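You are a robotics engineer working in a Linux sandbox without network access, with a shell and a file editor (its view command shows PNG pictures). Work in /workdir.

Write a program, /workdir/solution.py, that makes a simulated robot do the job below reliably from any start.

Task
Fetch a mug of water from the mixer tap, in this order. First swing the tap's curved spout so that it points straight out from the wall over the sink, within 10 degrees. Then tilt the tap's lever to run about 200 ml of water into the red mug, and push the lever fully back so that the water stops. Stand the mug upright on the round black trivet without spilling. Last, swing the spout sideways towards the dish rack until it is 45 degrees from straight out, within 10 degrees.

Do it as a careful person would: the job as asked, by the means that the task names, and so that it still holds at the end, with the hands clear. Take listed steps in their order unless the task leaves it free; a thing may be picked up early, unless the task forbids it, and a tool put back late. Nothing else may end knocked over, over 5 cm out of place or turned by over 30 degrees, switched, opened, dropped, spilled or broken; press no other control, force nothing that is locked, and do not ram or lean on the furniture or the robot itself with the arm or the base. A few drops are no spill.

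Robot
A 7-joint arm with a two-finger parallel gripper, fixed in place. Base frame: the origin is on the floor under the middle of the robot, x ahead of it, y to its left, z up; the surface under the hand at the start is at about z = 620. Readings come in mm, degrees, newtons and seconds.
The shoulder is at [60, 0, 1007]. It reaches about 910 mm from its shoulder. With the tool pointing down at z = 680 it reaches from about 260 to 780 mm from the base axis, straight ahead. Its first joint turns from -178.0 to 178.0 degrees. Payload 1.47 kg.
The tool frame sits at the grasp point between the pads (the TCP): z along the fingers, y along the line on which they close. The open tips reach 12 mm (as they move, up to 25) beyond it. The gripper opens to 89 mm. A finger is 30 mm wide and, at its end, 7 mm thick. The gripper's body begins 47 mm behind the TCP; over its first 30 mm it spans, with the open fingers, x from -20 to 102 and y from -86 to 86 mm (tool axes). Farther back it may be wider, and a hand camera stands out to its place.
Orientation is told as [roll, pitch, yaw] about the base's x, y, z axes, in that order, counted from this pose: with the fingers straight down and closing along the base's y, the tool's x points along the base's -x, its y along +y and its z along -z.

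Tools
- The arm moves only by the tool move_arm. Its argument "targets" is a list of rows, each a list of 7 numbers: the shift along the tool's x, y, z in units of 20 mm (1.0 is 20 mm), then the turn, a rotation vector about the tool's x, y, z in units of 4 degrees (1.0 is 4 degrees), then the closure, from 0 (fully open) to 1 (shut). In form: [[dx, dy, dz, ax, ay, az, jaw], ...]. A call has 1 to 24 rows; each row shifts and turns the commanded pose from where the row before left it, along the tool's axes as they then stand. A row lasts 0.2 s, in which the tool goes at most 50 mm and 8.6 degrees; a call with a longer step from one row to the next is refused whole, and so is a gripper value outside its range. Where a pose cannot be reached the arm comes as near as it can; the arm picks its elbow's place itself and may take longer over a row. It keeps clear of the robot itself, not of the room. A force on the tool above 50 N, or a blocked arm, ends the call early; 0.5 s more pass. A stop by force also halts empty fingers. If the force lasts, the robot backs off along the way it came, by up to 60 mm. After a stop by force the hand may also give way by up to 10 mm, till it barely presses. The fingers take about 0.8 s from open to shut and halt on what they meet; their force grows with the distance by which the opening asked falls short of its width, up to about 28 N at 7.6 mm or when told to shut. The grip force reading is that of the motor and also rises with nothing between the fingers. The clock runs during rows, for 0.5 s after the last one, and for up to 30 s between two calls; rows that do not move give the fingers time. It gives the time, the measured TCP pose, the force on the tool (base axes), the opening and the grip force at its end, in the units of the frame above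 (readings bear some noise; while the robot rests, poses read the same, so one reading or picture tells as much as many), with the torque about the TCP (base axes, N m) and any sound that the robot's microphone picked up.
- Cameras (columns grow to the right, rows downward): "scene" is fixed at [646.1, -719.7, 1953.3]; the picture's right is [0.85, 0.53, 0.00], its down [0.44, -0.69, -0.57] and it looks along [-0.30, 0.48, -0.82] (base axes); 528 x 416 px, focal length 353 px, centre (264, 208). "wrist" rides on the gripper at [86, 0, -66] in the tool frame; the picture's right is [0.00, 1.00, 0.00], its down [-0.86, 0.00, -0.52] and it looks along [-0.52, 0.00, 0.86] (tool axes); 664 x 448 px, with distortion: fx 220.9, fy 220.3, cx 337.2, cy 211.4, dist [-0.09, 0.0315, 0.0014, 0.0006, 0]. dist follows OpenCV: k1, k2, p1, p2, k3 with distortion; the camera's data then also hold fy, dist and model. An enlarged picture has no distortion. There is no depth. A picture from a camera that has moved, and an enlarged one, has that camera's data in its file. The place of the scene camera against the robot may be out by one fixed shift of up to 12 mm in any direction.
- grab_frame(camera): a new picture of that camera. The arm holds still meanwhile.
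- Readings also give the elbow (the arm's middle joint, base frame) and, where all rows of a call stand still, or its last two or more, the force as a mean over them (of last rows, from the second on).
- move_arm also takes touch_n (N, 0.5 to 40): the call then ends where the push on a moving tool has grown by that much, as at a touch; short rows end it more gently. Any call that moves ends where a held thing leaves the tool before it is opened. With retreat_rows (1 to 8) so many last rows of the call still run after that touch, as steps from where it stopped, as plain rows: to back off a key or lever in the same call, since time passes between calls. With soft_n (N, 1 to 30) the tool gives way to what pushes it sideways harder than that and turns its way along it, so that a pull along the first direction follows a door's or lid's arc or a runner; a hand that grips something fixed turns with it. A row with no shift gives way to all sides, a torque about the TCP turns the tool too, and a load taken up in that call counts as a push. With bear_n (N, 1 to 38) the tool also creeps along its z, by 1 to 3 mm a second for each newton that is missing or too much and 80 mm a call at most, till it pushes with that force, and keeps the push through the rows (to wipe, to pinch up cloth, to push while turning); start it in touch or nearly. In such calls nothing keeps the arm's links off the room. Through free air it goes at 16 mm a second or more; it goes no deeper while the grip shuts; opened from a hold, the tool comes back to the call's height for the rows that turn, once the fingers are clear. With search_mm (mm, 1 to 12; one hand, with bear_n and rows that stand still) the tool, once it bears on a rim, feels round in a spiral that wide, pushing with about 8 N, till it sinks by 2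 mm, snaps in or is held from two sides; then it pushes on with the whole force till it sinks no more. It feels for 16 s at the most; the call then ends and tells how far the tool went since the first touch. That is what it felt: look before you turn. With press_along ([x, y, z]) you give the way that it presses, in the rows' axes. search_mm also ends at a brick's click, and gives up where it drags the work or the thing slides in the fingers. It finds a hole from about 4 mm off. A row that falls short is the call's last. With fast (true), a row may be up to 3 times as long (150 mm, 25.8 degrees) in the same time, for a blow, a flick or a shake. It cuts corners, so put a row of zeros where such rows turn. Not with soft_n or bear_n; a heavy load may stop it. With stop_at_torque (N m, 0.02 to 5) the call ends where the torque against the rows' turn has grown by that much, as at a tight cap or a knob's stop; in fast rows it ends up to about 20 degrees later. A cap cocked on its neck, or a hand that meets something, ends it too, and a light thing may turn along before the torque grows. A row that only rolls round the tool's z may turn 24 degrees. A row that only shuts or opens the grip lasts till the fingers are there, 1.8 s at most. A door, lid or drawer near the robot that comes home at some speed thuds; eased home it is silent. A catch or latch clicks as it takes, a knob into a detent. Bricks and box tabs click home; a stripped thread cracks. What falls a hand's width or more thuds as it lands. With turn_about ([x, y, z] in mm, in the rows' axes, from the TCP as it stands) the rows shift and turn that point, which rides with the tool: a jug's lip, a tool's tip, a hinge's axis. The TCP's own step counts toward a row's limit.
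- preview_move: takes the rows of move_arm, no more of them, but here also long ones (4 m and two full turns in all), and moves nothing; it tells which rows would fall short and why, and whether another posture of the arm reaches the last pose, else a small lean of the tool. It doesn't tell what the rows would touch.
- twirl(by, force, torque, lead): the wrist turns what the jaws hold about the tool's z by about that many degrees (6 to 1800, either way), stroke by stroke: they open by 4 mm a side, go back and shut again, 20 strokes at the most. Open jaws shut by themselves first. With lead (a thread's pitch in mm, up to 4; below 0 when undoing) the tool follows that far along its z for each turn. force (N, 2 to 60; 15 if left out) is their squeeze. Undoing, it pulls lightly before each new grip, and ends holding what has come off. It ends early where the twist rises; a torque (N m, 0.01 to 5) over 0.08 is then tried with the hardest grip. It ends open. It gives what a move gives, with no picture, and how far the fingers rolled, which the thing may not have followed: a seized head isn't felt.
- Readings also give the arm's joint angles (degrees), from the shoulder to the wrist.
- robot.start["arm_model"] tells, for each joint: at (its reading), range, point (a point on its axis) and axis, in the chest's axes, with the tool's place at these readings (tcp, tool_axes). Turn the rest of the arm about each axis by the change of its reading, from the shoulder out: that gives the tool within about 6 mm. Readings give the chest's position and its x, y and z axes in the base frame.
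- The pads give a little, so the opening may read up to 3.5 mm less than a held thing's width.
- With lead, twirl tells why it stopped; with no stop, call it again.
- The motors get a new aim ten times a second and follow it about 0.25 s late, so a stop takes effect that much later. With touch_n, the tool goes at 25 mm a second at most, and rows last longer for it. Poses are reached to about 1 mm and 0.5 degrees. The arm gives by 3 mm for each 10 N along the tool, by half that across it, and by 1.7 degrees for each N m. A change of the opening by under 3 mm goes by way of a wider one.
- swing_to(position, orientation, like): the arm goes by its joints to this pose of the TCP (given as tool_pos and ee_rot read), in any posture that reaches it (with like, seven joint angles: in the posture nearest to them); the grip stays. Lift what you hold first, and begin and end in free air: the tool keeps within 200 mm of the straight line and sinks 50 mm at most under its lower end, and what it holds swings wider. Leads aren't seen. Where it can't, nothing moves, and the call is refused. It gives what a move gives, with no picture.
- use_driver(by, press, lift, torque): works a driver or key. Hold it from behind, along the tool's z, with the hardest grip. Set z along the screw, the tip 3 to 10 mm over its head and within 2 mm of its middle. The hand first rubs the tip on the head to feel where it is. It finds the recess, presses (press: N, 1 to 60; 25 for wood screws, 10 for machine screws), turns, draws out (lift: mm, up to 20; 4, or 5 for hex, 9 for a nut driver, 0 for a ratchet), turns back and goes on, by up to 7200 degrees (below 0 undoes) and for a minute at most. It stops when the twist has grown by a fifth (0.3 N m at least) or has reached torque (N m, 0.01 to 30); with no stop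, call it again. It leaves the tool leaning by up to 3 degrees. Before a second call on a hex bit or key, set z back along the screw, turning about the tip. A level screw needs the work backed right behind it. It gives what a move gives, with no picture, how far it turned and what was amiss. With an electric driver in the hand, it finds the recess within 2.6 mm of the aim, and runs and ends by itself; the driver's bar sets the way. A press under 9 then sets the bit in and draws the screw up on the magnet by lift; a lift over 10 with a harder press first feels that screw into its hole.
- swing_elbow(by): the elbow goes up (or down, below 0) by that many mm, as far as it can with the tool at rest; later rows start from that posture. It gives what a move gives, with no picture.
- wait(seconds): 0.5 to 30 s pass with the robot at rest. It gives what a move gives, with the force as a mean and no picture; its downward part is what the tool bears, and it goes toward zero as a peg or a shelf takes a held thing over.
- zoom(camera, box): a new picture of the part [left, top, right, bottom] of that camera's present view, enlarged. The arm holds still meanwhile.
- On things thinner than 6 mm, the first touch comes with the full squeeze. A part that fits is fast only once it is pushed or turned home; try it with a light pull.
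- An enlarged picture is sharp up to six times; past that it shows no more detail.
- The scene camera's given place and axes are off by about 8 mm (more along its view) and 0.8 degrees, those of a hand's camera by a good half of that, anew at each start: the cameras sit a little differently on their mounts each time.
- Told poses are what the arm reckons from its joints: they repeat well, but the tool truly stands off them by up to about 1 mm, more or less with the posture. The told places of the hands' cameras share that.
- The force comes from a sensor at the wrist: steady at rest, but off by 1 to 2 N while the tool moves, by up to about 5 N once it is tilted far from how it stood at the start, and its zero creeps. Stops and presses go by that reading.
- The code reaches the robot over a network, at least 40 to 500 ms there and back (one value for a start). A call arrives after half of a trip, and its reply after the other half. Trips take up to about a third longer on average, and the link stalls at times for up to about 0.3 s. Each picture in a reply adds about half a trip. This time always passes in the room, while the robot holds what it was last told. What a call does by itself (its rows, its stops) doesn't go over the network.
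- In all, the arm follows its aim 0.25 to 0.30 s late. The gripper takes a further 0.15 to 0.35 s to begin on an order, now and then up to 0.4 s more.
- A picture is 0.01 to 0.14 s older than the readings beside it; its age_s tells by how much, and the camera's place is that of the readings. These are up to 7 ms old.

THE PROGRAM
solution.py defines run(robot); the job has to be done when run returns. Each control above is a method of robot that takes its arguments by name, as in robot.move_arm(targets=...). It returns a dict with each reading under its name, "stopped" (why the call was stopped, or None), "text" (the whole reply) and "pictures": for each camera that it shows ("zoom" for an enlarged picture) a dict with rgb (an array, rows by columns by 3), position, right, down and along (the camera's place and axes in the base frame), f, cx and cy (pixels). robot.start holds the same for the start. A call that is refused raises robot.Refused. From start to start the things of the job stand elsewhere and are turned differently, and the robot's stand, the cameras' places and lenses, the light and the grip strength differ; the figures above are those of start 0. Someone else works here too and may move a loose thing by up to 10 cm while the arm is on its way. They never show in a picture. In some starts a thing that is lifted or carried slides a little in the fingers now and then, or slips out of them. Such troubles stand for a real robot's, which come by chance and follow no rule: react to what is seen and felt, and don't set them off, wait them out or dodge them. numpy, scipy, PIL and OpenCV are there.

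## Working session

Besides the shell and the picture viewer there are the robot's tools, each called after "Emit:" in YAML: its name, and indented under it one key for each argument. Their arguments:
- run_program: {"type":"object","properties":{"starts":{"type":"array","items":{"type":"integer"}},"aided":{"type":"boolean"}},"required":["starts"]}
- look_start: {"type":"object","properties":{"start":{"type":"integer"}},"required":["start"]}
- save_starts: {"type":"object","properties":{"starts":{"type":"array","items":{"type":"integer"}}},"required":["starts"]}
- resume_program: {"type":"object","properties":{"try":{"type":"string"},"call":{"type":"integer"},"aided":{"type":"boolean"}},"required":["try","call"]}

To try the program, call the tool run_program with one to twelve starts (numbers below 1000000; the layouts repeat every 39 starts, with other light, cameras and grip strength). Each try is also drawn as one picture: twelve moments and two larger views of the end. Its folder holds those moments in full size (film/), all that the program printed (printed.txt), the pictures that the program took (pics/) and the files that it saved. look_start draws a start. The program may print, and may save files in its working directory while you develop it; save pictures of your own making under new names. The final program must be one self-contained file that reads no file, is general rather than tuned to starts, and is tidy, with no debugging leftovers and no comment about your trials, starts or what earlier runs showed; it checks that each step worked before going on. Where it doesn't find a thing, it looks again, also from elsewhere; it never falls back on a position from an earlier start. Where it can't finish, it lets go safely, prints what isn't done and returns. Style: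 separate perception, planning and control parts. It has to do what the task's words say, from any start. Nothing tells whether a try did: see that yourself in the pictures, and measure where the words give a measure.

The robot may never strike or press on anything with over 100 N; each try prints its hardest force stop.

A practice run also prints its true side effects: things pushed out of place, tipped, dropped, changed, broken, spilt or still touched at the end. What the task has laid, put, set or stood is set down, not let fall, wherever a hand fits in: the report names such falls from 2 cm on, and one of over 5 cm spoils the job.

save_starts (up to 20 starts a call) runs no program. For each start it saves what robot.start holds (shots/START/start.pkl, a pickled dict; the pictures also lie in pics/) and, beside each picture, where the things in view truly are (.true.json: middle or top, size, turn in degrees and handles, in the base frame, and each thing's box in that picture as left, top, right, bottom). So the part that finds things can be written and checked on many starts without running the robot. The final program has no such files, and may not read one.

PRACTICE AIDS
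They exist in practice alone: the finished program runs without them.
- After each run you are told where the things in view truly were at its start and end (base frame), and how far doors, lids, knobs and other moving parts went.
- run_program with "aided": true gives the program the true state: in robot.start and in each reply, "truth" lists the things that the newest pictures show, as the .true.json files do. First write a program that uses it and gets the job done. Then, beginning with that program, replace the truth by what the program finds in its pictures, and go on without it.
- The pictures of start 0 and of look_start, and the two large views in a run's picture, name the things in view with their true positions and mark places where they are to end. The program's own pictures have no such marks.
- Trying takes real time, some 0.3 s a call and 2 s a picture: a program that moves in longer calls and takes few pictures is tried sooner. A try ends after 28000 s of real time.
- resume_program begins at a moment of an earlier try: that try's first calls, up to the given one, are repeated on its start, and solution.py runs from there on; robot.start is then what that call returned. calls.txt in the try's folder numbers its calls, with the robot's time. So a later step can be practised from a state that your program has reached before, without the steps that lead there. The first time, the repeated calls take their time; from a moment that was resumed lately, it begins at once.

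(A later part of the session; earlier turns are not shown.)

```bash
cd /workdir && cat src/00_head.py src/10_camera.py src/30_plan.py
```

```text
"""Fetch a mug of water from the mixer tap and stand it on the trivet.

The arm swings the spout straight, stands the mug in the sink under the outlet, works the
lever, reads the water level, carries the mug to the trivet and swings the spout aside.
Lengths are in mm, angles in degrees, forces in N and places in the robot's base frame.
"""
import itertools
from contextlib import contextmanager
from dataclasses import dataclass

import cv2
import numpy as np
from scipy import ndimage
from scipy.optimize import least_squares
from scipy.spatial.transform import Rotation

# What the task asks for.
WANTED_ML = 200.0
PARKED_ANGLE = 45.0

# Shapes of the things. Their places are measured anew in every run.
SINK_OPENING = (399.0, 613.0)       # towards the wall, along the wall
SINK_DEPTH = 226.0
SLAB = 15.0                         # thickness of the worktop round the sink
TUBE_RADIUS = 11.5                  # the spout: a riser, an arc and a short nozzle
RISER_TOP = 248.0
ARC_RADIUS = 105.0
ARC_SWEEP = 160.0
STREAM_REACH = 220.0                # from the riser to where the water falls
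LEVER_HINGE = (45.0, 52.0)          # out from the riser, above the worktop
LEVER_GRIP = (54.0, 69.0)           # out from the hinge, above the hinge
LEVER_SLOPE = 47.0
LEVER_RADIUS = 8.6
LEVER_PLAY = 1.8                    # tilt at which the water starts
FLOW = 3.65                         # ml a second for each degree beyond that
MUG_RADIUS = 39.0
MUG_HEIGHT = 95.0
MUG_GLAZE_RADIUS = 38.0             # where the rim turns from white to red
MUG_BORE_RADIUS = 35.0
MUG_BORE_DEPTH = 88.0
TRIVET_RADIUS = 90.0
TRIVET_HEIGHT = 18.0

UP = np.array([0.0, 0.0, 1.0])


class Trouble(Exception):
    """A step did not work and cannot be made good."""


class Setback(Trouble):
    """A step did not work, but the hand is free again and may try once more."""


def unit(vectors):
    vectors = np.asarray(vectors, float)
    return vectors / np.linalg.norm(vectors, axis=-1, keepdims=True)


def heading(angle):
    """Level unit vectors that point this many degrees left of the base's x."""
    angle = np.radians(angle)
    return np.stack([np.cos(angle), np.sin(angle), np.zeros_like(angle)], -1)


def bearing(vector):
    return float(np.degrees(np.arctan2(vector[1], vector[0])))


def wrap(angle):
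    return (angle + 180.0) % 360.0 - 180.0


def blend(first, second, angle):
    """The first of two square unit vectors, turned towards the second."""
    angle = np.radians(angle)
    return np.multiply.outer(np.cos(angle), first) + np.multiply.outer(np.sin(angle), second)


def at_level(point, z):
    return np.array([point[0], point[1], z], float)


@dataclass
class Sink:
    centre: np.ndarray      # middle of the opening, on the worktop
    facing: float           # bearing of the way to the wall

    def place(self, inward, left, up=0.0):
        return (self.centre + np.multiply.outer(inward, heading(self.facing))
                + np.multiply.outer(left, heading(self.facing + 90)) + up * UP)

    def offsets(self, points):
        """How far points lie from the middle: towards the wall, and to the left."""
        return (points - self.centre) @ heading(self.facing + np.array([0.0, 90.0])).T

    def holds(self, points, margin=0.0):
        """Whether points lie within the opening, seen from above."""
        return (np.abs(self.offsets(points)) < 0.5 * np.array(SINK_OPENING) - margin).all(-1)


@dataclass
class Tap:
    foot: np.ndarray        # where the riser meets the worktop
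    facing: float

    def arc(self, swing, sweep):
        """Points and tangents of the spout's arc; swing is counted from straight out."""
        back = heading(self.facing + swing)
        middle = self.foot + RISER_TOP * UP - ARC_RADIUS * back
        return middle + ARC_RADIUS * blend(back, UP, sweep), blend(UP, -back, sweep)

    def stream(self, swing, z):
        return at_level(self.foot - STREAM_REACH * heading(self.facing + swing), z)

    @property
    def hinge(self):
        return self.foot - LEVER_HINGE[0] * heading(self.facing) + LEVER_HINGE[1] * UP

    def lever(self, tilt):
        """The grip point on the lever and the way its rod points."""
        out = -heading(self.facing)
        out, up = blend(out, -UP, tilt), blend(UP, out, tilt)
        return self.hinge + LEVER_GRIP[0] * out + LEVER_GRIP[1] * up, blend(out, up, LEVER_SLOPE)

    def tilt_of(self, point):
        """How far the lever is tilted when its grip point is here."""
        arm = point - self.hinge
        return float(np.degrees(np.arctan2(LEVER_GRIP[1], LEVER_GRIP[0])
                                - np.arctan2(arm[2], -arm @ heading(self.facing))))


@dataclass
class Mug:
    rim: np.ndarray         # middle of the opening
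    handle: float = None    # bearing of the handle, once it has been seen


# ---------------------------------------------------------------- perception: cameras

class View:
    """A picture with its camera; mount is the camera's (turn, shift) off its told place."""

    def __init__(self, picture, mount=np.zeros(6)):
        self.rgb = np.ascontiguousarray(picture["rgb"], np.uint8)
        self.grey = cv2.cvtColor(self.rgb, cv2.COLOR_RGB2GRAY).astype(np.float32)
        told = np.column_stack([picture[k] for k in ("right", "down", "along")])
        self.axes = told @ Rotation.from_rotvec(mount[:3]).as_matrix()
        self.origin = np.asarray(picture["position"], float) + told @ mount[3:]
        self.focal = np.array([picture["f"], picture.get("fy", picture["f"])])
        self.centre = np.array([picture["cx"], picture["cy"]]) - 0.5
        self.dist = np.asarray(picture.get("dist", np.zeros(5)), float)

    def _distort(self, flat):
        k1, k2, p1, p2, k3 = self.dist
        x, y = flat[..., 0], flat[..., 1]
        r2 = x * x + y * y
        gain = 1 + r2 * (k1 + r2 * (k2 + r2 * k3))
        return np.stack([x * gain + 2 * p1 * x * y + p2 * (r2 + 2 * x * x),
                         y * gain + 2 * p2 * x * y + p1 * (r2 + 2 * y * y)], -1)

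    def project(self, points):
        """Pixels of base-frame points; NaN for those far outside the lens's field."""
        local = (np.asarray(points, float) - self.origin) @ self.axes
        ahead = local[..., 2] > 0.42 * np.linalg.norm(local[..., :2], axis=-1)
        flat = local[..., :2] / np.where(ahead, local[..., 2], np.nan)[..., None]
        return self._distort(flat) * self.focal + self.centre

    def local_rays(self, pixels):
        seen = (np.asarray(pixels, float) - self.centre) / self.focal
        flat = seen
        for _ in range(25 if self.dist.any() else 0):
            flat = flat + 0.6 * (seen - self._distort(flat))
        return unit(np.concatenate([flat, np.ones_like(flat[..., :1])], -1))

    def rays(self, pixels):
        return self.local_rays(pixels) @ self.axes.T

    def at_height(self, pixels, z):
        rays = self.rays(pixels)
        return self.origin + rays * ((z - self.origin[2]) / rays[..., 2:])

    def sample(self, image, points):
        """What a one-channel image shows at these base-frame points; NaN outside it."""
        pixels = np.nan_to_num(self.project(points), nan=-9.0)
        return ndimage.map_coordinates(image, [pixels[..., 1], pixels[..., 0]], order=1,
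                                       cval=np.nan, output=np.float32)

    def past_hand(self):
        """Mask of the pixels that the open gripper does not cover."""
        half = np.array([[0.0, 0.66], [0.36, 0.66], [0.28, 0.3], [0.36, 0.08], [0.58, 0.08],
                         [0.8, 0.42], [1.0, 0.48], [1.6, 0.95], [1.6, 1.3], [0.0, 1.3]])
        mask = np.ones(self.grey.shape, np.uint8)
        for mirror in (1, -1):
            corners = half * [mirror, 1] * self.focal + self.centre
            cv2.fillPoly(mask, [np.round(corners).astype(np.int32)], 0)
        return mask

    def brightness(self):
        return np.where(self.past_hand(), self.grey, np.nan)

    def log_brightness(self):
        return np.log(self.brightness() + 12.0)

    def colours(self):
        """Red, green and blue with the colour cast taken out."""
        rgb = self.rgb.astype(np.float32)
        lit = (self.grey >= np.median(self.grey)) & (rgb.max(-1) < 250)
        cast = np.median(rgb[lit] / (self.grey[lit][:, None] + 1), 0) if lit.any() else 1.0
        return np.moveaxis(rgb / np.maximum(cast, 0.3), -1, 0)


class MountGauge:
    """Finds how the wrist camera sits on its mount, from features seen in several pictures."""

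    SPREAD = np.array([0.008] * 3 + [5.0] * 3)

    def __init__(self):
        self.mount = np.zeros(6)
        self.shots = []
        self.matches = []

    @staticmethod
    def _features(view):
        """Rays and descriptors of features, taken from the picture as if it looked straight down."""
        focal, half = 300.0, 520
        column, row = np.meshgrid(*[np.arange(-half, half) / focal] * 2)
        pixels = view.project(view.origin + np.dstack([column, -row, -np.ones_like(row)]))
        pixels = np.nan_to_num(pixels, nan=-9.0).astype(np.float32)
        plan = cv2.remap(view.grey.astype(np.uint8), pixels, None, cv2.INTER_CUBIC)
        mask = cv2.erode(cv2.remap(view.past_hand(), pixels, None, cv2.INTER_NEAREST),
                         np.ones((13, 13), np.uint8))
        sift = cv2.SIFT_create(2500, contrastThreshold=0.012, enable_precise_upscale=True)
        keys, descriptors = sift.detectAndCompute(plan, mask)
        if len(keys) < 10:
            return None
        spots = (np.array([key.pt for key in keys]) - half) / focal
        rays = unit(np.column_stack([spots[:, 0], -spots[:, 1], -np.ones(len(spots))]))
        return rays @ view.axes, np.sqrt(descriptors / (descriptors.sum(1, keepdims=True) + 1))

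    def add(self, picture):
        view = View(picture)
        features = self._features(view)
        if features is None:
            return
        rays, descriptors = features
        for index, (_, origin, old_rays, old_descriptors) in enumerate(self.shots):
            if np.linalg.norm(origin - view.origin) < 50:
                continue
            for best, second in cv2.BFMatcher().knnMatch(old_descriptors, descriptors, k=2):
                if best.distance < 0.8 * second.distance:
                    self.matches.append([index, len(self.shots),
                                         *old_rays[best.queryIdx], *rays[best.trainIdx]])
        self.shots.append((view.axes, view.origin, rays, descriptors))
        if len(self.shots) >= 3 and len(self.matches) >= 60:
            self._solve()

    def _gaps(self, mount, matches):
        """By how many milliradians the two rays of each match miss each other."""
        told = np.array([shot[0] for shot in self.shots])
        axes = told @ Rotation.from_rotvec(mount[:3]).as_matrix()
        origins = np.array([shot[1] for shot in self.shots]) + told @ mount[3:]
        first, second = matches[:, :2].astype(int).T
        ray_a = np.einsum("nij,nj->ni", axes[first], matches[:, 2:5])
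        ray_b = np.einsum("nij,nj->ni", axes[second], matches[:, 5:8])
        base = unit(origins[second] - origins[first])
        across_a, across_b = np.cross(base, ray_a), np.cross(base, ray_b)
        return 1000 * (across_a * ray_b).sum(1) / np.sqrt((across_a ** 2 + across_b ** 2).sum(1))

    def _solve(self):
        matches, mount = np.array(self.matches), np.zeros(6)
        for gate, scale in ((50.0, 10.0), (14.0, 3.0), (6.0, 1.5)):
            kept = matches[np.abs(self._gaps(mount, matches)) < gate]
            mount = least_squares(lambda m: np.r_[self._gaps(m, kept), 2 * m / self.SPREAD], mount,
                                  x_scale=self.SPREAD, loss="soft_l1", f_scale=scale).x
        self.mount = mount


# ---------------------------------------------------------------- planning

GRIP_DEPTH = 26.0       # the pads hold the mug this far below its rim
HOVER = 96.0            # the hand looks into the mug from this far above its grip
LIFT = 40.0             # the mug travels this far above what is under it
STAND_OFF = 110.0       # the hand looks at the spout and the lever from this far back
HOME_PUSH = 3.0         # the lever is pushed this far past its stop
RAMP_ROWS = 3           # rows in which the lever opens or shuts
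ROW_TIME = 0.2
MAX_ROWS = 24


@dataclass
class Pose:
    position: np.ndarray
    axes: np.ndarray        # the tool's x, y and z as columns

    def moved(self, shift):
        return Pose(self.position + shift, self.axes)

    def backed(self, distance, aside=0.0):
        return self.moved(self.axes @ [0.0, aside, -distance])

    def step_to(self, other):
        """The shift and the rotation vector that lead to the other pose, in this pose's axes."""
        return ((other.position - self.position) @ self.axes,
                Rotation.from_matrix(self.axes.T @ other.axes).as_rotvec(degrees=True))

    def stepped(self, shift, turn):
        return Pose(self.position + self.axes @ shift,
                    self.axes @ Rotation.from_rotvec(turn, degrees=True).as_matrix())

    def is_near(self, other, distance, angle):
        shift, turn = self.step_to(other)
        return np.linalg.norm(shift) < distance and np.linalg.norm(turn) < angle


def aimed(position, along, camera_side):
    z = unit(along)
    x = unit(camera_side - z * (camera_side @ z))
    return Pose(np.asarray(position, float), np.column_stack([x, np.cross(z, x), z]))


def stooped(position, towards, dip=60.0):
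    """The fingers point along a bearing and downwards, and close on a level line."""
    return aimed(position, blend(heading(towards), -UP, dip), UP)


def subdivided(start, poses, pace):
    """The way through these poses in steps of at most pace = (mm, degrees)."""
    steps = []
    for before, after in zip([start, *poses], poses):
        shift, turn = before.step_to(after)
        size = max(np.linalg.norm(shift) / pace[0], np.linalg.norm(turn) / pace[1])
        count = max(1, int(np.ceil(size - 1e-6)))
        steps += [before.stepped(shift * k / count, turn * k / count) for k in range(1, count + 1)]
    return steps


def tap_lookouts(sink):
    """Poses above the sink that show the tap from several sides."""
    return [stooped(sink.place(inward, left, 420.0), sink.facing + turn, dip)
            for inward, left, turn, dip in ((-40, -270, 40, 35), (-40, 120, -40, 40),
                                            (-90, -60, 5, 45), (-20, -200, 40, 45))]


def pour_tilt(millilitres):
    """The lever's tilt that runs this much in five seconds; small amounts take less."""
    return LEVER_PLAY + max(millilitres / (5.0 * FLOW), 3.0)


def pour_rows(millilitres, tilt, call_time):
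    """For how many rows to keep the lever at this tilt, if the call that opened it took so long."""
    flow = FLOW * max(tilt - LEVER_PLAY, 1.0)
    dry_time = RAMP_ROWS * ROW_TIME * (LEVER_PLAY + HOME_PUSH) / (max(tilt, 0.0) + HOME_PUSH)
    rows = round((millilitres / flow + dry_time - call_time) / ROW_TIME)
    return int(np.clip(rows, 0, MAX_ROWS - RAMP_ROWS))


class Routes:
    """Grips and free ways for the hand. side is +1 with the rack left of the sink, else -1.

    Near the tap the wrist keeps to the rack's side, clear of the straight spout.
    """

    def __init__(self, sink, tap, side, shoulder):
        self.sink, self.tap, self.side, self.shoulder = sink, tap, side, shoulder
        self.to_rack = heading(sink.facing + 90 * side)
        self.sink_bearing = sink.facing - 70 * side
        self.mouth = self._by_stream(40, 110, 30)
        self.gate = self._by_stream(20, 150, 200, dip=45.0)
        self.crossing = stooped(sink.place(-40, 310 * side, 400), sink.facing + 20 * side)

    def _by_stream(self, outward, aside, up, dip=60.0):
        position = (self.tap.stream(0.0, self.sink.centre[2] + up)
                    - outward * heading(self.sink.facing) + aside * self.to_rack)
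        return stooped(position, self.sink_bearing, dip)

    def _past_sink(self, point):
        return (point - self.sink.centre) @ self.to_rack - 0.5 * SINK_OPENING[1]

    def on_strip(self, past_sink):
        """A place on the strip of worktop that runs from the sink along the rack's front."""
        return self.sink.place(35 - 0.5 * SINK_OPENING[0], self.side * (0.5 * SINK_OPENING[1] + past_sink))

    def floor_under(self, point):
        return at_level(point, self.sink.centre[2] - SINK_DEPTH * self.sink.holds(point))

    def easy_bearing(self, point):
        """The bearing in which the hand best holds the mug at this place."""
        return np.interp(self._past_sink(point), [0, 220, 360],
                         [self.sink_bearing, self.sink.facing, bearing(point - self.shoulder)])

    def spout_grip(self, swing):
        return stooped(self.tap.arc(swing, 145.0)[0], self.tap.facing + swing, 42.0).backed(-3.0)

    def lever_grip(self, tilt):
        grip, rod = self.tap.lever(tilt)
        return aimed(grip, blend(-self.to_rack, -rod, 30.0), -rod)

    def mug_grip(self, mug):
        """A grip across the rim, with the fingers off the handle and the hand off the sink's walls."""
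        for turn in sorted(range(-70, 71, 2), key=abs):
            towards = self.easy_bearing(mug.rim) + turn
            grip = stooped(mug.rim - GRIP_DEPTH * UP, towards)
            if (mug.handle is None or abs(wrap(2 * (towards - mug.handle))) < 56) and self._fits(grip):
                return grip
        raise Trouble("the hand has no room to grip the mug")

    def _fits(self, pose):
        hull = np.array([*itertools.product((-20, 100), (-86, 86), (-60,)),
                         *itertools.product((-50, 50), (-50, 50), (-110, -160, -210))], float)
        points = pose.position + hull @ pose.axes.T
        return self.sink.holds(points[points[:, 2] < self.sink.centre[2] + 10], 8.0).all()

    def carrying(self, spot, height):
        """The pose that holds the mug this high above a spot."""
        return stooped(spot + (height + MUG_HEIGHT - GRIP_DEPTH) * UP, self.easy_bearing(spot))

    def before_trivet(self, top, distance):
        """A pose from which the camera sees the trivet past the mug in the hand."""
        return self.carrying(top, LIFT - TRIVET_HEIGHT).moved(-distance * self.to_rack)

    def lookout(self, place):
        if self.sink.holds(place):
            return self.gate
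        towards = bearing(place - self.shoulder)
        return stooped(at_level(place, self.sink.centre[2] + 395) - 120 * heading(towards), towards)

    def passage(self, start, end):
        """Poses that the empty hand passes between two places."""
        start_low, end_low = (point[2] < self.sink.centre[2] for point in (start, end))
        if start_low == end_low:
            return []
        return [self.mouth, self.gate] if start_low else [self.gate, self.mouth]

    def lane(self, start, end):
        """Poses that the mug passes between two places: straight up or down beside the
        stream, and low along the strip in front of the rack."""
        if self._past_sink(start) > self._past_sink(end):
            return self.lane(end, start)[::-1]
        if self.sink.holds(end):
            return []
        poses = [self.carrying(self.on_strip(past), LIFT) for past in (0.0, 220.0)
                 if self._past_sink(start) < past < self._past_sink(end)]
        if self.sink.holds(start):
            height = LIFT + MUG_HEIGHT - GRIP_DEPTH
            poses = [self._by_stream(50, 100, height - depth) for depth in (SINK_DEPTH, 0)] + poses
        return poses
```

```bash
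cd /workdir && cat src/40_control.py
```

```text
# ---------------------------------------------------------------- control

BRISK = (40.0, 8.0)     # paces, in mm and degrees a row
STEADY = (20.0, 5.0)
SLOW = (10.0, 2.5)
CREEP = (2.5, 1.0)
OPEN, HALF_OPEN, SHUT = 0.0, 0.5, 1.0
ELBOW_UP = [0.0, -35.0, 0.0, 105.0, 0.0, 85.0, 0.0]
FINGERS_DOWN = np.diag([-1.0, 1.0, -1.0])


class Refusal(Trouble):
    """The robot did not take a call, and nothing moved."""


class Slipped(Trouble):
    """The mug has left the fingers."""


class Arm:
    """Moves the tool through base-frame poses and keeps the newest reading."""

    def __init__(self, robot):
        self.robot = robot
        self.reading = robot.start
        self.closure = OPEN
        self.has_mug = False
        self.at_rest = False

    @property
    def pose(self):
        turn = Rotation.from_euler("xyz", self.reading["ee_rot"], degrees=True)
        return Pose(np.array(self.reading["tool_pos"], float), turn.as_matrix() @ FINGERS_DOWN)

    def _call(self, control, **arguments):
        """Returns why the call was stopped, or None."""
        try:
            self.reading = control(**arguments)
        except self.robot.Refused as refusal:
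            raise Refusal(f"the robot refused a move ({refusal})") from refusal
        self.at_rest = False
        stopped = self.reading["stopped"]
        if self.has_mug and (self.reading["gripper_width"] < 1.7 * MUG_RADIUS
                             or "left the tool" in (stopped or "")):
            self.has_mug = False
            raise Slipped("the mug slipped out of the fingers")
        return stopped

    def unfold(self, poses):
        """Go by the joints to the first of these poses that can be reached, with the elbow up."""
        for pose in poses:
            turn = Rotation.from_matrix(pose.axes @ FINGERS_DOWN).as_euler("xyz", degrees=True)
            try:
                stopped = self._call(self.robot.swing_to, position=pose.position.tolist(),
                                     orientation=turn.tolist(), like=ELBOW_UP)
            except Refusal:
                continue
            if not stopped:
                return
            break
        raise Trouble("the arm cannot swing out over the worktop")

    def play(self, commanded, poses, **options):
        """One call with a row for each pose, counted from the pose that is commanded now."""
        steps = [before.step_to(after) for before, after in zip([commanded, *poses], poses)]
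        rows = [[*(shift / 20).tolist(), *(turn / 4).tolist(), self.closure] for shift, turn in steps]
        return self._call(self.robot.move_arm, targets=rows, **options)

    def follow(self, poses, pace=BRISK):
        """Go through the poses; nothing is expected to be in the way."""
        while poses:
            poses = subdivided(self.pose, poses, pace)
            part, poses = poses[:MAX_ROWS], poses[MAX_ROWS:]
            stopped = self.play(self.pose, part)
            if stopped or not self.pose.is_near(part[-1], 15.0, 5.0):
                raise Trouble(f"the arm did not get to its aim ({stopped or 'it fell short'})")

    def feel_to(self, pose, force, pace=SLOW):
        """Go a short way from rest, but stop at a touch; tells whether the way was free."""
        self.settle()
        return not self.play(self.pose, subdivided(self.pose, [pose], pace), touch_n=force)

    def grip(self, closure):
        """Move the fingers; returns their opening."""
        self.closure, self.has_mug = closure, False
        self.play(self.pose, [self.pose] * 3)
        return self.reading["gripper_width"]

    def settle(self):
        if not self.at_rest:
            self._call(self.robot.wait, seconds=0.6)
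            self.at_rest = True

    def upward_force(self):
        self.settle()
        return self.reading["mean force"][2]


class HeldLever:
    """The lever in the fingers. At its stop, the commanded tilt differs from the felt one."""

    def __init__(self, arm, routes, tilt):
        self.arm, self.routes, self.commanded = arm, routes, tilt
        self.stop = self._tilt_to(-HOME_PUSH)

    def _tilt_to(self, goal, still_rows=0):
        """Returns the tilt that is felt at the end."""
        tilts = [self.commanded] * still_rows + list(np.linspace(self.commanded, goal, RAMP_ROWS + 1))
        start, *poses = map(self.routes.lever_grip, tilts)
        stopped = self.arm.play(start, poses)
        felt = self.routes.tap.tilt_of(self.arm.pose.position)
        self.commanded = felt if stopped else goal
        return felt

    def pour(self, millilitres):
        began = self.arm.reading["t"]
        tilt = self._tilt_to(self.stop + pour_tilt(millilitres)) - self.stop
        rows = pour_rows(millilitres, tilt, self.arm.reading["t"] - began)
        DBG('lever', self.stop, pour_tilt(millilitres), tilt, rows, self.arm.reading["t"] - began)
        for still_rows in (rows, 0, 0):
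            if self._tilt_to(self.stop - HOME_PUSH, still_rows) < self.stop + 0.5:
                return

    def ease_off(self):
        self._tilt_to(self.stop - 1.0)


class Camera:
    """The wrist camera. The pictures that it keeps also tell how it sits on its mount."""

    def __init__(self, robot, arm):
        self.robot, self.arm = robot, arm
        self.first_pose = arm.pose
        self.kept = [robot.start["pictures"]["wrist"]]
        self.gauge = MountGauge()
        self.gauge.add(self.kept[0])

    def kept_views(self):
        return [View(picture, self.gauge.mount) for picture in self.kept]

    def wide(self, keep=False):
        self.arm.settle()
        picture = self.robot.grab_frame(camera="wrist")["pictures"]["wrist"]
        if keep:
            self.kept.append(picture)
            self.gauge.add(picture)
        return View(picture, self.gauge.mount)

    def close_up(self, point, radius):
        """An enlarged view of what lies within this radius of a point."""
        self.arm.settle()
        lens, pose = View(self.kept[0]), self.arm.pose
        point = self.first_pose.position + self.first_pose.axes @ ((point - pose.position) @ pose.axes)
        size = np.array(lens.grey.shape[::-1])
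        half = min(radius * lens.focal[0] / np.linalg.norm(point - lens.origin), 0.4 * size[1])
        middle = np.clip(np.nan_to_num(lens.project(point)), half, size - half)
        box = [int(edge) for edge in (*(middle - half), *(middle + half))]
        return View(self.robot.zoom(camera="wrist", box=box)["pictures"]["zoom"], self.gauge.mount)


def persist(action, tries):
    """Repeat an action until it returns true; a setback uses up a try as well."""
    reason = "it did not work"
    for _ in range(tries):
        try:
            if action():
                return
        except Setback as setback:
            DBG('SETBACK', setback)
            reason = setback
    raise Trouble(f"{reason}, in {tries} tries")


class Job:
    """The steps of the task, and what has been seen of the kitchen so far."""

    def __init__(self, robot):
        self.arm = Arm(robot)
        self.camera = Camera(robot, self.arm)
        self.shoulder = np.array(robot.start["chest position"], float) + [60.0, 0.0, 0.0]
        self.sink = self.tap = self.swing = self.routes = None
        self.mug = self.trivet = self.water = None

    def go(self, pose):
        passage = self.routes.passage(self.arm.pose.position, pose.position) if self.routes else []
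        self.arm.follow([*passage, pose], STEADY if self.arm.has_mug else BRISK)

    def look_for(self, name, measure, elsewhere):
        """What measure finds from here or, failing that, from the other poses."""
        for pose in [None, *elsewhere]:
            if pose:
                self.go(pose)
            found = measure()
            if found is not None:
                return found
            DBG('NOT SEEN', name)
        raise Trouble(f"{name} cannot be seen")

    def steps_back(self):
        return [self.arm.pose.backed(15.0, aside) for aside in (15.0, -15.0)]

    # Finding the way about.

    def survey(self):
        """Find the sink, the tap and the side on which the dish rack stands."""
        overhead = [stooped(self.shoulder + [ahead, left, 295.0], 0.0)
                    for ahead, left in ((360, 0), (360, -120), (360, 120), (380, -220))]
        self.arm.unfold(overhead)
        self.sink = self.look_for("the sink", self.see_sink, overhead[1:])
        first, second, *others = tap_lookouts(self.sink)
        self.arm.follow([first])
        self.camera.wide(keep=True)
        self.arm.follow([second])
        self.routes = self.look_for("the tap or the dish rack", self.see_tap, others)
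        self.go(self.routes.spout_grip(self.swing).backed(STAND_OFF))
        self.routes = self.look_for("the tap", self.see_tap, self.steps_back())

    def see_sink(self):
        self.camera.wide(keep=True)
        return find_sink(self.camera.kept_views())

    def see_tap(self):
        self.camera.wide(keep=True)
        views = self.camera.kept_views()
        sink = refine_sink(views, self.sink) or find_sink(views)
        found = sink and find_tap(views, sink)
        side = found and find_rack_side(views, sink)
        if not side:
            return None
        self.sink, (self.tap, self.swing) = sink, found
        return Routes(sink, self.tap, side, self.shoulder)

    def find_mug_and_trivet(self):
        score, rim = max((spot_mug(view, self.sink) for view in self.camera.kept_views()),
                         key=lambda spotted: spotted[0])
        places = [self.routes.on_strip(past) for past in (350.0, 500.0, 150.0)]
        first, *others = map(self.routes.lookout, [rim, *places] if score > 0.5 else places)
        self.arm.follow([self.routes.crossing, first])
        self.trivet = self.look_for(
            "the trivet",
            lambda: find_trivet(self.camera.wide(keep=True), self.sink, self.arm.pose.position, 420.0),
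            others)
        self.search_mug([first, *others])

    def search_mug(self, lookouts):
        def glance():
            view = self.camera.wide()
            score, rim = spot_mug(view, self.sink)
            if score < 0.55:
                region = (rim, 120.0) if score > 0.1 else (self.routes.floor_under(view.origin), 200.0)
                score, rim = spot_mug(self.camera.close_up(*region), self.sink)
            DBG('glance', score, rim)
            return Mug(rim) if score > 0.45 else None

        self.mug = self.look_for("an upright red mug", glance, lookouts)

    def hover_over_mug(self):
        """Follow the mug until the open hand is right above it."""
        for _ in range(6):
            grip = self.routes.mug_grip(self.mug)
            if not self.arm.pose.is_near(grip.moved(HOVER * UP), 5.0, 2.0):
                self.go(grip.moved(HOVER * UP))
            seen = measure_mug(self.camera.close_up(self.mug.rim, 95.0), self.sink)
            if seen is None:
                self.search_mug([self.routes.lookout(self.mug.rim), self.routes.gate])
                continue
            self.mug = seen
            if seen.handle is not None and grip.is_near(self.routes.mug_grip(seen), 15.0, 12.0):
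                return
        raise Trouble("the mug and its handle cannot be made out")

    # Working the tap.

    @contextmanager
    def holding(self, name, grip, width):
        """Take hold of a part of the tap; afterwards let go and back away, whatever happened."""
        opening = self.arm.closure
        self.arm.follow([grip.backed(50.0)], STEADY)
        try:
            if not self.arm.feel_to(grip, 10.0) or abs(self.arm.grip(SHUT) - width) > 5:
                raise Setback(f"the fingers missed {name}")
            yield
        finally:
            self.arm.grip(opening)
            self.arm.follow([self.arm.pose.backed(STAND_OFF)], STEADY)

    def swing_spout(self, goal):
        def check_or_swing():
            self.swing = self.look_for("the spout", lambda: measure_swing([self.camera.wide()], self.tap),
                                       self.steps_back())
            if abs(self.swing - goal) < 3:
                return True
            swings = np.linspace(self.swing, goal, 2 + int(abs(goal - self.swing) / 2.4))
            first, *arc = map(self.routes.spout_grip, swings)
            with self.holding("the spout", first, 2 * TUBE_RADIUS):
                self.arm.follow(arc, SLOW)
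            return False

        persist(check_or_swing, 4)

    def work_lever(self, tilt, millilitres):
        """Grip the lever where it stands, run this much water and leave it pushed home."""
        grip = self.routes.lever_grip(tilt)
        with self.holding("the lever", grip, 2 * LEVER_RADIUS):
            lever = HeldLever(self.arm, self.routes, tilt)
            if millilitres:
                lever.pour(millilitres)
            lever.ease_off()

    def run_water(self, millilitres):
        def see_tilt():
            return self.look_for("the lever", lambda: measure_tilt(self.camera.wide(), self.tap),
                                 self.steps_back())

        def check_or_shut():
            tilt = see_tilt() - shut
            if tilt > 1.0:
                self.work_lever(tilt, 0.0)
            return tilt <= 1.0

        self.go(self.routes.gate)
        self.arm.closure = HALF_OPEN
        self.go(self.routes.lever_grip(0.0).backed(STAND_OFF))
        shut = see_tilt()
        try:
            self.work_lever(0.0, millilitres)
        finally:
            persist(check_or_shut, 3)
            self.go(self.routes.gate)
            self.arm.closure = OPEN

    # Handling the mug.

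    def pick_up_mug(self):
        grip = self.routes.mug_grip(self.mug)
        self.arm.follow([grip.moved(50 * UP)], STEADY)
        if not self.arm.feel_to(grip, 8.0) or abs(self.arm.grip(SHUT) - 2 * MUG_RADIUS) > 5:
            self.let_go_of_mug()
            raise Setback("the fingers missed the mug")
        self.arm.has_mug = True
        self.arm.follow([grip.moved(LIFT * UP)], SLOW)

    def set_down_mug(self, spot):
        """Lower the mug until the spot bears it, allowing for how it has slid, and let go."""
        expected = self.arm.pose.position + GRIP_DEPTH * UP
        rim = measure_held_rim(self.camera.wide(), expected)
        DBG('slid', None if rim is None else rim - expected)
        rest = self.arm.pose.moved(spot + MUG_HEIGHT * UP - (expected if rim is None else rim))
        above = rest.moved((LIFT if rim is None else 25.0) * UP)
        rise = max(above.position[2] - self.arm.pose.position[2], 0.0)
        self.arm.follow([self.arm.pose.moved(rise * UP), above], STEADY)
        hanging = self.arm.upward_force()
        for depth in (2.0, 5.0, 8.0, 14.0, 22.0):
            if not self.arm.feel_to(rest.moved(-depth * UP), 7.0, CREEP):
                # The hand gives way after a touch, so it has to rest the mug again.
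                self.arm.follow([self.arm.pose.moved(-2.5 * UP)], CREEP)
            if self.arm.upward_force() > hanging + 2.0:
                DBG('down', depth, self.arm.pose.position - rest.position, self.arm.reading['mean force'][2] - hanging)
                self.mug = Mug(spot + MUG_HEIGHT * UP)
                self.let_go_of_mug()
                return
        raise Trouble("nothing bears the mug where it should stand")

    def let_go_of_mug(self):
        self.arm.grip(OPEN)
        self.arm.follow([self.arm.pose.moved(HOVER * UP)], STEADY)

    def move_mug(self, arrival, find_spot):
        """Carry the mug to the arrival pose and stand it on the spot that is found from there."""
        try:
            self.pick_up_mug()
            self.arm.follow([*self.routes.lane(self.mug.rim, arrival.position), arrival], STEADY)
            self.set_down_mug(find_spot())
        except Slipped as slip:
            pose = self.arm.pose
            floor = self.routes.floor_under(pose.position)
            rise = self.routes.carrying(floor, HOVER).position[2] - pose.position[2]
            self.arm.follow([pose.moved(max(rise, 0.0) * UP)], STEADY)
            self.arm.grip(OPEN)
            self.search_mug([self.routes.lookout(floor), self.routes.gate])
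            raise Setback(slip) from slip

    def stand_mug_under_outlet(self):
        spot = self.routes.floor_under(self.tap.stream(self.swing, 0.0))

        def check_or_move():
            self.hover_over_mug()
            if np.linalg.norm(self.mug.rim - MUG_HEIGHT * UP - spot) < 12:
                return True
            self.move_mug(self.routes.carrying(spot, LIFT), lambda: spot)
            return False

        persist(check_or_move, 7)

    def see_water(self):
        view = self.camera.close_up(self.mug.rim, 70.0)
        rim = fit_rim(view, self.mug.rim)
        return None if rim is None else measure_water(view, rim)

    def see_trivet(self, elsewhere):
        self.trivet = self.look_for(
            "the trivet", lambda: find_trivet(self.camera.wide(), self.sink, self.trivet, 132.0), elsewhere)
        return self.trivet

    # The task's steps.

    def straighten_spout(self):
        self.survey()
        self.swing_spout(0.0)

    def fill_mug(self):
        def check_or_pour():
            self.hover_over_mug()
            self.water = self.look_for("the water level", self.see_water, self.steps_back())
            if self.water > 0.88 * WANTED_ML:
                return True
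            self.stand_mug_under_outlet()
            self.run_water(WANTED_ML - self.water)
            return False

        self.find_mug_and_trivet()
        persist(check_or_pour, 5)
        if self.water > 1.2 * WANTED_ML:
            print("Not as asked: too much water ran into the mug.")

    def stand_mug_on_trivet(self):
        def is_on_trivet():
            miss = self.mug.rim - MUG_HEIGHT * UP - self.trivet
            DBG('miss', miss)
            return np.linalg.norm(miss[:2]) < 25 and abs(miss[2]) < 8

        def check_or_move():
            self.hover_over_mug()
            if is_on_trivet():
                self.go(self.routes.lookout(self.trivet))
                self.see_trivet(self.steps_back())
                if is_on_trivet():
                    return True
                self.hover_over_mug()
            arrival, *others = (self.routes.before_trivet(self.trivet, d) for d in (140.0, 190.0, 245.0))
            self.move_mug(arrival, lambda: self.see_trivet(others))
            return False

        persist(check_or_move, 7)

    def park_spout(self):
        self.arm.follow([self.routes.crossing, self.routes.spout_grip(self.swing).backed(STAND_OFF)])
        self.swing_spout(-self.routes.side * PARKED_ANGLE)
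        self.arm.follow([self.arm.pose.backed(90.0)])

    def give_up(self):
        """Stand a mug that is still in the hand on what is under it."""
        if self.arm.has_mug:
            position = self.arm.pose.position
            over_trivet = np.linalg.norm((position - self.trivet)[:2]) < TRIVET_RADIUS + MUG_RADIUS
            self.set_down_mug(self.trivet if over_trivet else self.routes.floor_under(position))


def run(robot):
    job = Job(robot)
    steps = [("swing the spout straight out", job.straighten_spout),
             ("run about 200 ml into the mug and shut the tap", job.fill_mug),
             ("stand the mug on the trivet", job.stand_mug_on_trivet),
             ("swing the spout towards the dish rack", job.park_spout)]
    try:
        while steps:
            steps[0][1]()
            steps.pop(0)
        print(f"Done: about {job.water:.0f} ml in the mug, spout {abs(job.swing):.0f} degrees towards the rack.")
    except Trouble as trouble:
        print(f"Stopped because {trouble}. Not done: {'; '.join(name for name, _ in steps)}.")
        try:
            job.give_up()
        except Trouble as further:
            print(f"The mug could not be set down: {further}.")
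```

```bash
cd /workdir && cat src/20_things.py; cat dev/tail.py; cat dev/ed.py; cat dev/pr.sh dev/key.sh
```

```text
# ---------------------------------------------------------------- perception: things

def fit_outline(views, images, outline, guess, reach, least_step=10.0):
    """Fit a shape's parameters to edges in the images.

    outline(parameters, view) gives points on the shape's edge and the ways in which the image
    gets brighter there. Returns the parameters and the share of the outline that lies on an edge.
    """
    parameters, support = np.array(guess, float), 0.0
    for span in (reach, 0.6 * reach, 0.5 * reach):
        offsets = np.linspace(-span, span, 41)
        found, in_view = [], 0
        for view, image in zip(views, images):
            points, ways = outline(parameters, view)
            profile = view.sample(image, points[:, None] + offsets[:, None] * ways[:, None])
            seen = np.isfinite(profile).all(1)
            slope = ndimage.gaussian_filter1d(np.nan_to_num(profile), 1.5, order=1, mode="nearest")
            peak = slope.argmax(1)
            near = np.maximum(slope, 0) * (np.abs(np.arange(41) - peak[:, None]) <= 6)
            weight = np.maximum(near - 0.5 * near.max(1, keepdims=True), 0) + 1e-9
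            edge = points + ways * (weight @ offsets / weight.sum(1))[:, None]
            good = seen & (peak > 1) & (peak < 39) & (near.sum(1) > least_step)
            across = unit(view.project(edge[good] + ways[good]) - view.project(edge[good]))
            found.append((view, good, view.project(edge[good]), across))
            in_view += seen.sum()

        def misses(values):
            return np.concatenate([((v.project(outline(values, v)[0][good]) - pixels) * across).sum(1)
                                   for v, good, pixels, across in found])

        if len(misses(parameters)) < 4 * len(parameters):
            return parameters, 0.0
        parameters = least_squares(misses, parameters, loss="cauchy", f_scale=0.7).x
        support = np.sum(np.abs(misses(parameters)) < 1.5) / in_view
    return parameters, support


def step_score(view, image, dark, light, most):
    """Mean of how much brighter the light points are than the dark ones; unseen ones count 0."""
    step = view.sample(image, light) - view.sample(image, dark)
    return np.nan_to_num(np.clip(step, -0.5 * most, most)).mean(-1) / most


def rod_score(view, image, points, tangents, radius):
    """How much these points look like the middle of a dark rod before a lighter ground."""
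    across = unit(np.cross(tangents, points - view.origin))
    inside = np.minimum(*[view.sample(image, points + k * 0.45 * radius * across) for k in (1, -1)])
    outside = np.minimum(*[view.sample(image, points + k * (radius + 7) * across) for k in (1, -1)])
    return np.nan_to_num(np.clip(outside - inside, -0.25, 0.5)).mean(-1) / 0.5


def rod_outline(view, points, tangents, radius):
    across = unit(np.cross(tangents, points - view.origin))
    ways = np.concatenate([across, -across])
    return np.concatenate([points, points]) + radius * ways, ways


def sink_outline(parameters, view=None):
    """The dark opening ends at the worktop's lower edge on far sides and its upper on near ones."""
    x, y, z, facing, width, length = parameters
    points, ways = [], []
    for turn, across, along in ((0, width, length), (90, length, width),
                                (180, width, length), (270, length, width)):
        way = heading(facing + turn)
        middle = np.array([x, y, z]) + 0.5 * across * way
        if view is None or (view.origin - middle) @ way < 0:
            middle = middle - SLAB * UP
        points.append(middle + np.outer(np.linspace(-0.43, 0.43, 14) * along, np.cross(UP, way)))
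        ways.append(np.tile(way, (14, 1)))
    return np.concatenate(points), np.concatenate(ways)


def find_sink(views):
    """The dark rectangular opening in the worktop, or None."""
    images = [view.log_brightness() for view in views]
    cell, margin = 12.0, 36
    xs, ys = np.meshgrid(np.arange(-200, 1300, cell), np.arange(-900, 900, cell), indexing="ij")
    best, guess = 0.0, None

    def shifted(plans, offset):
        i, j = margin + np.round(offset[:2] / cell).astype(int)
        return plans[:, i:i + xs.shape[0] - 2 * margin, j:j + xs.shape[1] - 2 * margin]

    for z in np.arange(680.0, 1020.0, 16.0):
        grid = np.dstack([xs, ys, np.full_like(xs, z - SLAB)])
        plans = np.array([view.sample(image, grid) for view, image in zip(views, images)])
        for facing in np.arange(-24.0, 25.0, 4.0):
            points, ways = sink_outline([0, 0, 0, facing, *SINK_OPENING])
            score = np.mean([np.nan_to_num(np.clip(shifted(plans, p + 16 * w)
                                                   - shifted(plans, p - 16 * w), -0.5, 1.2))
                             for p, w in zip(points[::2], ways[::2])], (0, 1))
            if score.max() > best:
                i, j = margin + np.array(np.unravel_index(score.argmax(), score.shape))
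                best, guess = score.max(), [xs[i, j], ys[i, j], z, facing]
    return None if guess is None else refine_sink(views, Sink(np.array(guess[:3]), guess[3]))


def refine_sink(views, sink):
    fitted, support = fit_outline(views, [view.brightness() for view in views],
                                  lambda p, view: sink_outline([*p, *SINK_OPENING], view),
                                  [*sink.centre, sink.facing], 24.0)
    sink = Sink(fitted[:3], fitted[3])
    points, ways = sink_outline([*fitted, *SINK_OPENING])
    contrast = max(step_score(view, view.log_brightness(), points - 15 * ways, points + 15 * ways, 1.0)
                   for view in views)
    DBG('sink', fitted, support, contrast)
    return sink if contrast > 0.55 else None


def find_tap(views, sink):
    """The tap behind the sink and the swing of its spout, or None."""
    images = [view.log_brightness() for view in views]
    inward, left = np.meshgrid(0.5 * SINK_OPENING[0] + np.arange(10.0, 130.0, 5.0),
                               np.arange(-0.5, 0.5, 0.008) * SINK_OPENING[1])
    feet = sink.place(inward.ravel(), left.ravel())
    riser = np.outer(np.linspace(125.0, RISER_TOP, 12), UP)
    scores = sum(rod_score(view, image, feet[:, None] + riser, UP, TUBE_RADIUS)
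                 for view, image in zip(views, images))
    taps = [Tap(feet[i] + rise * UP, sink.facing)
            for i in np.argsort(-scores)[:12] for rise in (-8, 0, 8)]
    (_, swing), tap = max(((likeliest_swing(views, images, tap), tap) for tap in taps),
                          key=lambda option: option[0])

    def outline(parameters, view):
        points, tangents = Tap(parameters[:3], sink.facing).arc(parameters[3],
                                                                np.linspace(4, ARC_SWEEP, 30))
        return rod_outline(view, np.concatenate([parameters[:3] + riser, points]),
                           np.concatenate([np.tile(UP, (len(riser), 1)), tangents]), TUBE_RADIUS)

    fitted, support = fit_outline(views, [view.brightness() for view in views], outline,
                                  [*tap.foot, swing], 11.0)
    DBG('tap', fitted, support)
    if support < 0.5 or abs(fitted[2] - sink.centre[2]) > 15:
        return None
    return Tap(fitted[:3], sink.facing), float(fitted[3])


def likeliest_swing(views, images, tap):
    """(score, swing) of the spout's best match among all swings."""
    swings = np.arange(-90.0, 90.1, 1.5)
    arcs = np.array([tap.arc(swing, np.linspace(40, ARC_SWEEP, 16)) for swing in swings])
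    scores = np.mean([rod_score(view, image, arcs[:, 0], arcs[:, 1], TUBE_RADIUS)
                      for view, image in zip(views, images)], 0)
    return scores.max(), swings[scores.argmax()]


def measure_swing(views, tap):
    """How far the spout is swung from straight out, or None."""
    score, swing = likeliest_swing(views, [view.log_brightness() for view in views], tap)
    sweeps = np.linspace(40, ARC_SWEEP, 25)
    fitted, support = fit_outline(views, [view.brightness() for view in views],
                                  lambda p, view: rod_outline(view, *tap.arc(p[0], sweeps), TUBE_RADIUS),
                                  [swing], 10.0)
    DBG('swing', score, swing, fitted, support)
    return float(fitted[0]) if score > 0.25 and abs(fitted[0] - swing) < 5 else None


def measure_tilt(view, tap):
    """The tilt of a lever that is nearly shut, seen from its side, or None."""
    def rod(tilt):
        grip, way = tap.lever(tilt)
        return grip + np.outer(np.linspace(-25, 12, 14), way), np.tile(way, (14, 1))

    tilts = np.arange(-8.0, 12.0, 0.5)
    rods = np.array([rod(tilt) for tilt in tilts])
    scores = rod_score(view, np.log(view.grey + 12.0), rods[:, 0], rods[:, 1], LEVER_RADIUS)
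    fitted, support = fit_outline([view], [view.grey],
                                  lambda p, v: rod_outline(v, *rod(p[0]), p[1]),
                                  [tilts[scores > scores.max() - 0.05].mean(), LEVER_RADIUS], 7.0)
    DBG('tilt', scores.max(), fitted, support)
    return float(fitted[0]) if scores.max() > 0.4 and support > 0.5 else None


def find_rack_side(views, sink):
    """+1 if the dish rack stands left of the sink, -1 if right, or None.

    The rack's slots make the only large patch of strong fine pattern beside the sink.
    """
    inward, beyond = np.meshgrid(np.arange(-100.0, 260.0, 4.0), np.arange(60.0, 460.0, 4.0))
    busy = {}
    for side in (1, -1):
        patch = sink.place(inward, side * (0.5 * SINK_OPENING[1] + beyond), 40.0)
        shares = []
        for view in views:
            plan = view.sample(view.log_brightness(), patch)
            edges = np.nan_to_num(np.hypot(*np.gradient(plan))) > 0.05
            shares.append(np.mean(ndimage.uniform_filter(edges.astype(float), 15) > 0.55))
        busy[side] = max(shares)
    side = max(busy, key=busy.get)
    DBG('rack', busy)
    return side if busy[side] > 0.08 + 2 * busy[-side] else None


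def find_trivet(view, sink, near, reach):
    """Middle of the top of the round black trivet, if it lies within reach of that place."""
    ways = heading(np.arange(0.0, 360.0, 10.0))
    ring = TRIVET_RADIUS * ways - 3 * UP
    level = sink.centre[2] + TRIVET_HEIGHT
    steps = np.arange(-reach, reach + 1, 5.0)
    tops = at_level(near, level) + list(itertools.product(steps, steps, [0]))
    rims = tops[:, None] + ring
    scores = step_score(view, view.log_brightness(), rims - 4 * ways, rims + 7 * ways, 0.25)
    scores[sink.holds(tops, -0.9 * TRIVET_RADIUS)] = 0
    middle, support = fit_outline([view], [view.brightness()],
                                  lambda p, _: (at_level(p, level) + ring, ways),
                                  tops[scores.argmax(), :2], 12.0, least_step=5.0)
    DBG('trivet', scores.max(), tops[scores.argmax()], middle, support)
    return at_level(middle, level) if scores.max() > 0.6 and support > 0.5 else None


def red_mask(view):
    red, green, blue = view.colours()
    excess = red - np.maximum(green, blue)
    return ((excess > 0.3 * red) & (excess > 18) & (green - blue < 0.2 * excess)).astype(np.float32)


def mug_scores(view, red, rims, slack):
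    """How well an upright red mug with its opening at each of these places fits the red pixels."""
    ways = heading(np.arange(0.0, 360.0, 15.0))
    distance = np.median(np.linalg.norm(rims - view.origin, axis=1))
    size = 2 * int(np.ceil(slack * view.focal[0] / distance)) + 1
    ring = rims[:, None] + MUG_RADIUS * ways
    on_ring = np.nan_to_num(view.sample(cv2.dilate(red, np.ones((size, size))), ring))
    facing = (unit(view.origin - ring) * ways).sum(-1) > 0.15
    wall = ring[:, None] - np.outer([20.0, 45.0, 75.0], UP)[:, None]
    on_wall = np.nan_to_num(view.sample(red, wall)).sum(1) * facing
    inside = np.nan_to_num(view.sample(red, rims[:, None] + 0.65 * MUG_RADIUS * ways))
    return (on_ring.sum(1) + on_wall.sum(1)) / (len(ways) + 3 * facing.sum(1)) - inside.mean(1)


def spot_mug(view, sink):
    """(score, rim) of the best match for an upright red mug in the sink or beside it."""
    red = red_mask(view)
    pixels = np.argwhere(red)[:, ::-1]
    pixels = pixels[::1 + len(pixels) // 3000]
    pixels = pixels[view.rays(pixels)[:, 2] < -0.25]

    def around(spots, cell, count):
        steps = np.array(list(itertools.product(range(-count, count + 1), repeat=2)))
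        cells = np.unique((np.round(spots[:, :2] / cell)[:, None] + steps).reshape(-1, 2), axis=0)
        return np.column_stack([cell * cells, np.full(len(cells), spots[0, 2])])

    best = 0.0, None
    for level in (-SINK_DEPTH, 0.0, TRIVET_HEIGHT):
        spots = view.at_height(pixels, sink.centre[2] + level + MUG_HEIGHT)
        spots = spots[sink.holds(spots) == (level < 0)]
        if len(spots) < 12:
            continue
        rims = around(around(spots, 30.0, 0), 6.0, 10)
        rims = around(rims[[mug_scores(view, red, rims, 4.5).argmax()]], 1.0, 7)
        scores = mug_scores(view, red, rims, 2.5)
        if scores.max() > best[0] + 0.05:
            best = float(scores.max()), rims[scores > scores.max() - 0.03].mean(0)
    return best


def fit_rim(view, rim):
    """The middle of the mug's opening from a guess within a few mm, or None."""
    red, green, _ = view.colours()
    ways = heading(np.arange(0.0, 360.0, 5.0))
    rim, support = fit_outline([view], [red - 1.4 * green],
                               lambda p, _: (p + MUG_GLAZE_RADIUS * ways, ways), rim, 5.0)
    DBG('rim', rim, support)
    return rim if support > 0.5 else None


def measure_mug(view, sink):
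    """The mug as seen from nearly straight above, or None."""
    score, rim = spot_mug(view, sink)
    rim = fit_rim(view, rim) if score > 0.5 else None
    if rim is None:
        DBG('no mug', score)
        return None
    angles = np.arange(0.0, 360.0, 2.0)
    loop = np.array([[50.0, 14.0], [57.0, 15.0], [64.0, 20.0], [70.0, 28.0]])
    points = rim + heading(angles)[:, None] * loop[:, :1] - loop[:, 1:] * UP
    share = np.nan_to_num(view.sample(red_mask(view), points)).mean(1)
    share = ndimage.gaussian_filter1d(share, 2.0, mode="wrap")
    share -= np.maximum(np.roll(share, 12), np.roll(share, -12))
    DBG('mug', score, angles[share.argmax()], share.max())
    return Mug(rim, float(angles[share.argmax()]) if share.max() > 0.25 else None)


def measure_held_rim(view, expected):
    """The middle of the opening of a mug that may have slid in the fingers, or None."""
    across = np.arange(-21.0, 22.0, 3.0)
    rims = expected + list(itertools.product(across, across, np.arange(-32.0, 13.0, 4.0)))
    scores = mug_scores(view, red_mask(view), rims, 2.0)
    DBG('held', scores.max())
    return fit_rim(view, rims[scores > scores.max() - 0.03].mean(0)) if scores.max() > 0.4 else None


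def measure_water(view, rim):
    """Millilitres in the mug, or None. Water turns the inner wall bluish; a dry bottom is dark."""
    depths = np.arange(0.0, MUG_BORE_DEPTH, 0.5)
    ways = heading(bearing(rim - view.origin) + np.arange(-80.0, 81.0))
    wall = rim + MUG_BORE_RADIUS * ways - depths[:, None, None] * UP
    red, _, blue = (np.nan_to_num(view.sample(channel, wall)) for channel in view.colours())
    rise = np.median(ndimage.gaussian_filter(np.log((blue + 5) / (red + 5)), 3.0, order=(1, 0)), 1)
    bottom = view.sample(view.grey, rim + 0.8 * MUG_BORE_RADIUS * ways - MUG_BORE_DEPTH * UP)
    mid_wall = view.sample(view.grey, wall[len(wall) // 2])
    DBG('water', depths[rise.argmax()], 100 * rise.max(), np.median(bottom / (mid_wall + 1)))
    if rise.max() > 0.005:
        return float(np.pi * MUG_BORE_RADIUS ** 2 * (MUG_BORE_DEPTH - depths[rise.argmax()]) / 1000)
    return 0.0 if np.median(bottom / (mid_wall + 1)) < 0.65 else None




# ---- dev recorder
import pickle as _pk, traceback as _tb
np.set_printoptions(precision=1, suppress=True, linewidth=170)
_out = open('out.txt', 'w'); _log = []
def DBG(*a):
    print('   #', *[('%.2f' % x if isinstance(x, (float, np.floating)) else {k: round(float(v), 2) for k, v in x.items()} if isinstance(x, dict) else x) for x in a], file=_out, flush=True)
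class _Rec:
    def __init__(s, r): s._r = r; s.start = r.start; s.Refused = r.Refused; _log.append(('start', r.start, None))
    def __getattr__(s, n):
        def f(**k):
            try: r = getattr(s._r, n)(**k)
            except s.Refused as e: print('REFUSED', n, e, file=_out, flush=True); raise
            who = '/'.join(x.name for x in _tb.extract_stack()[-6:-1] if x.name not in ('_call', 'play', '<lambda>', 'persist', 'run', '__enter__', '__exit__'))
            _log.append((n, r, None))
            if 'tool_pos' in r: print(len(_log) - 1, who, len(k.get('targets', [])), r['t'], r['tool_pos'], 'F', r.get('mean force', r['wrist_force']), 'w', r['gripper_width'], 'q', [round(v) for v in r['joint angles']], r['stopped'] and 'STOP ' + r['stopped'][:70], {a: b for a, b in r.items() if a not in _STD and not a.startswith('stopped')}, file=_out, flush=True)
            else: print(len(_log) - 1, who, n, file=_out, flush=True)
            return r
        return f
_STD = {'mean force', 'stopped', 'text', 't', 'tool_pos', 'ee_rot', 'wrist_force', 'wrist_torque', 'gripper_width', 'finger_force', 'joint angles', 'elbow', 'chest position', 'chest axes', 'truth', 'pictures', "joints allow a turn about the tool's z of", 'arm_model'}
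_run = run
def run(robot):
    try: _run(_Rec(robot))
    finally: _pk.dump(_log, open('log.pkl', 'wb'))
def sub(f,a,b,n=1):
    s=open('/workdir/src/'+f).read(); assert s.count(a)>=1,(f,a); assert n==0 or s.count(a)==n,(s.count(a),a); open('/workdir/src/'+f,'w').write(s.replace(a,b))
def span(f,a,b,new):
    s=open('/workdir/src/'+f).read(); i=s.index(a); j=s.index(b,i+1); open('/workdir/src/'+f,'w').write(s[:i]+new+s[j:])
H,C,T,P,K='00_head.py','10_camera.py','20_things.py','30_plan.py','40_control.py'
#!/bin/bash
sed -E "s/ None \{\}//; s/\.0([],])/\1/g; s/, /,/g" $1/out.txt
#!/bin/bash
for r in "$@"; do echo -n "== ${r#runs/}: "; grep -E "# (down|slid|tilt|water|glance|SETBACK|NOT|no mug)|STOP|REFUSED|leant|\{'[a-z]" $r/out.txt | grep -v "set_down_mug/feel_to.*changed by" | sed -E "s/^ +# //; s/ q \[[^]]*\]//; s/  +/ /g; s/\[ /[/g; s/stopped in //; s/the force on the tool //; s/^tilt [0-9.]+ \[([-0-9.]+).*/tilt \1/" | cut -c1-170 | tr '\n' ';'; echo; done
```

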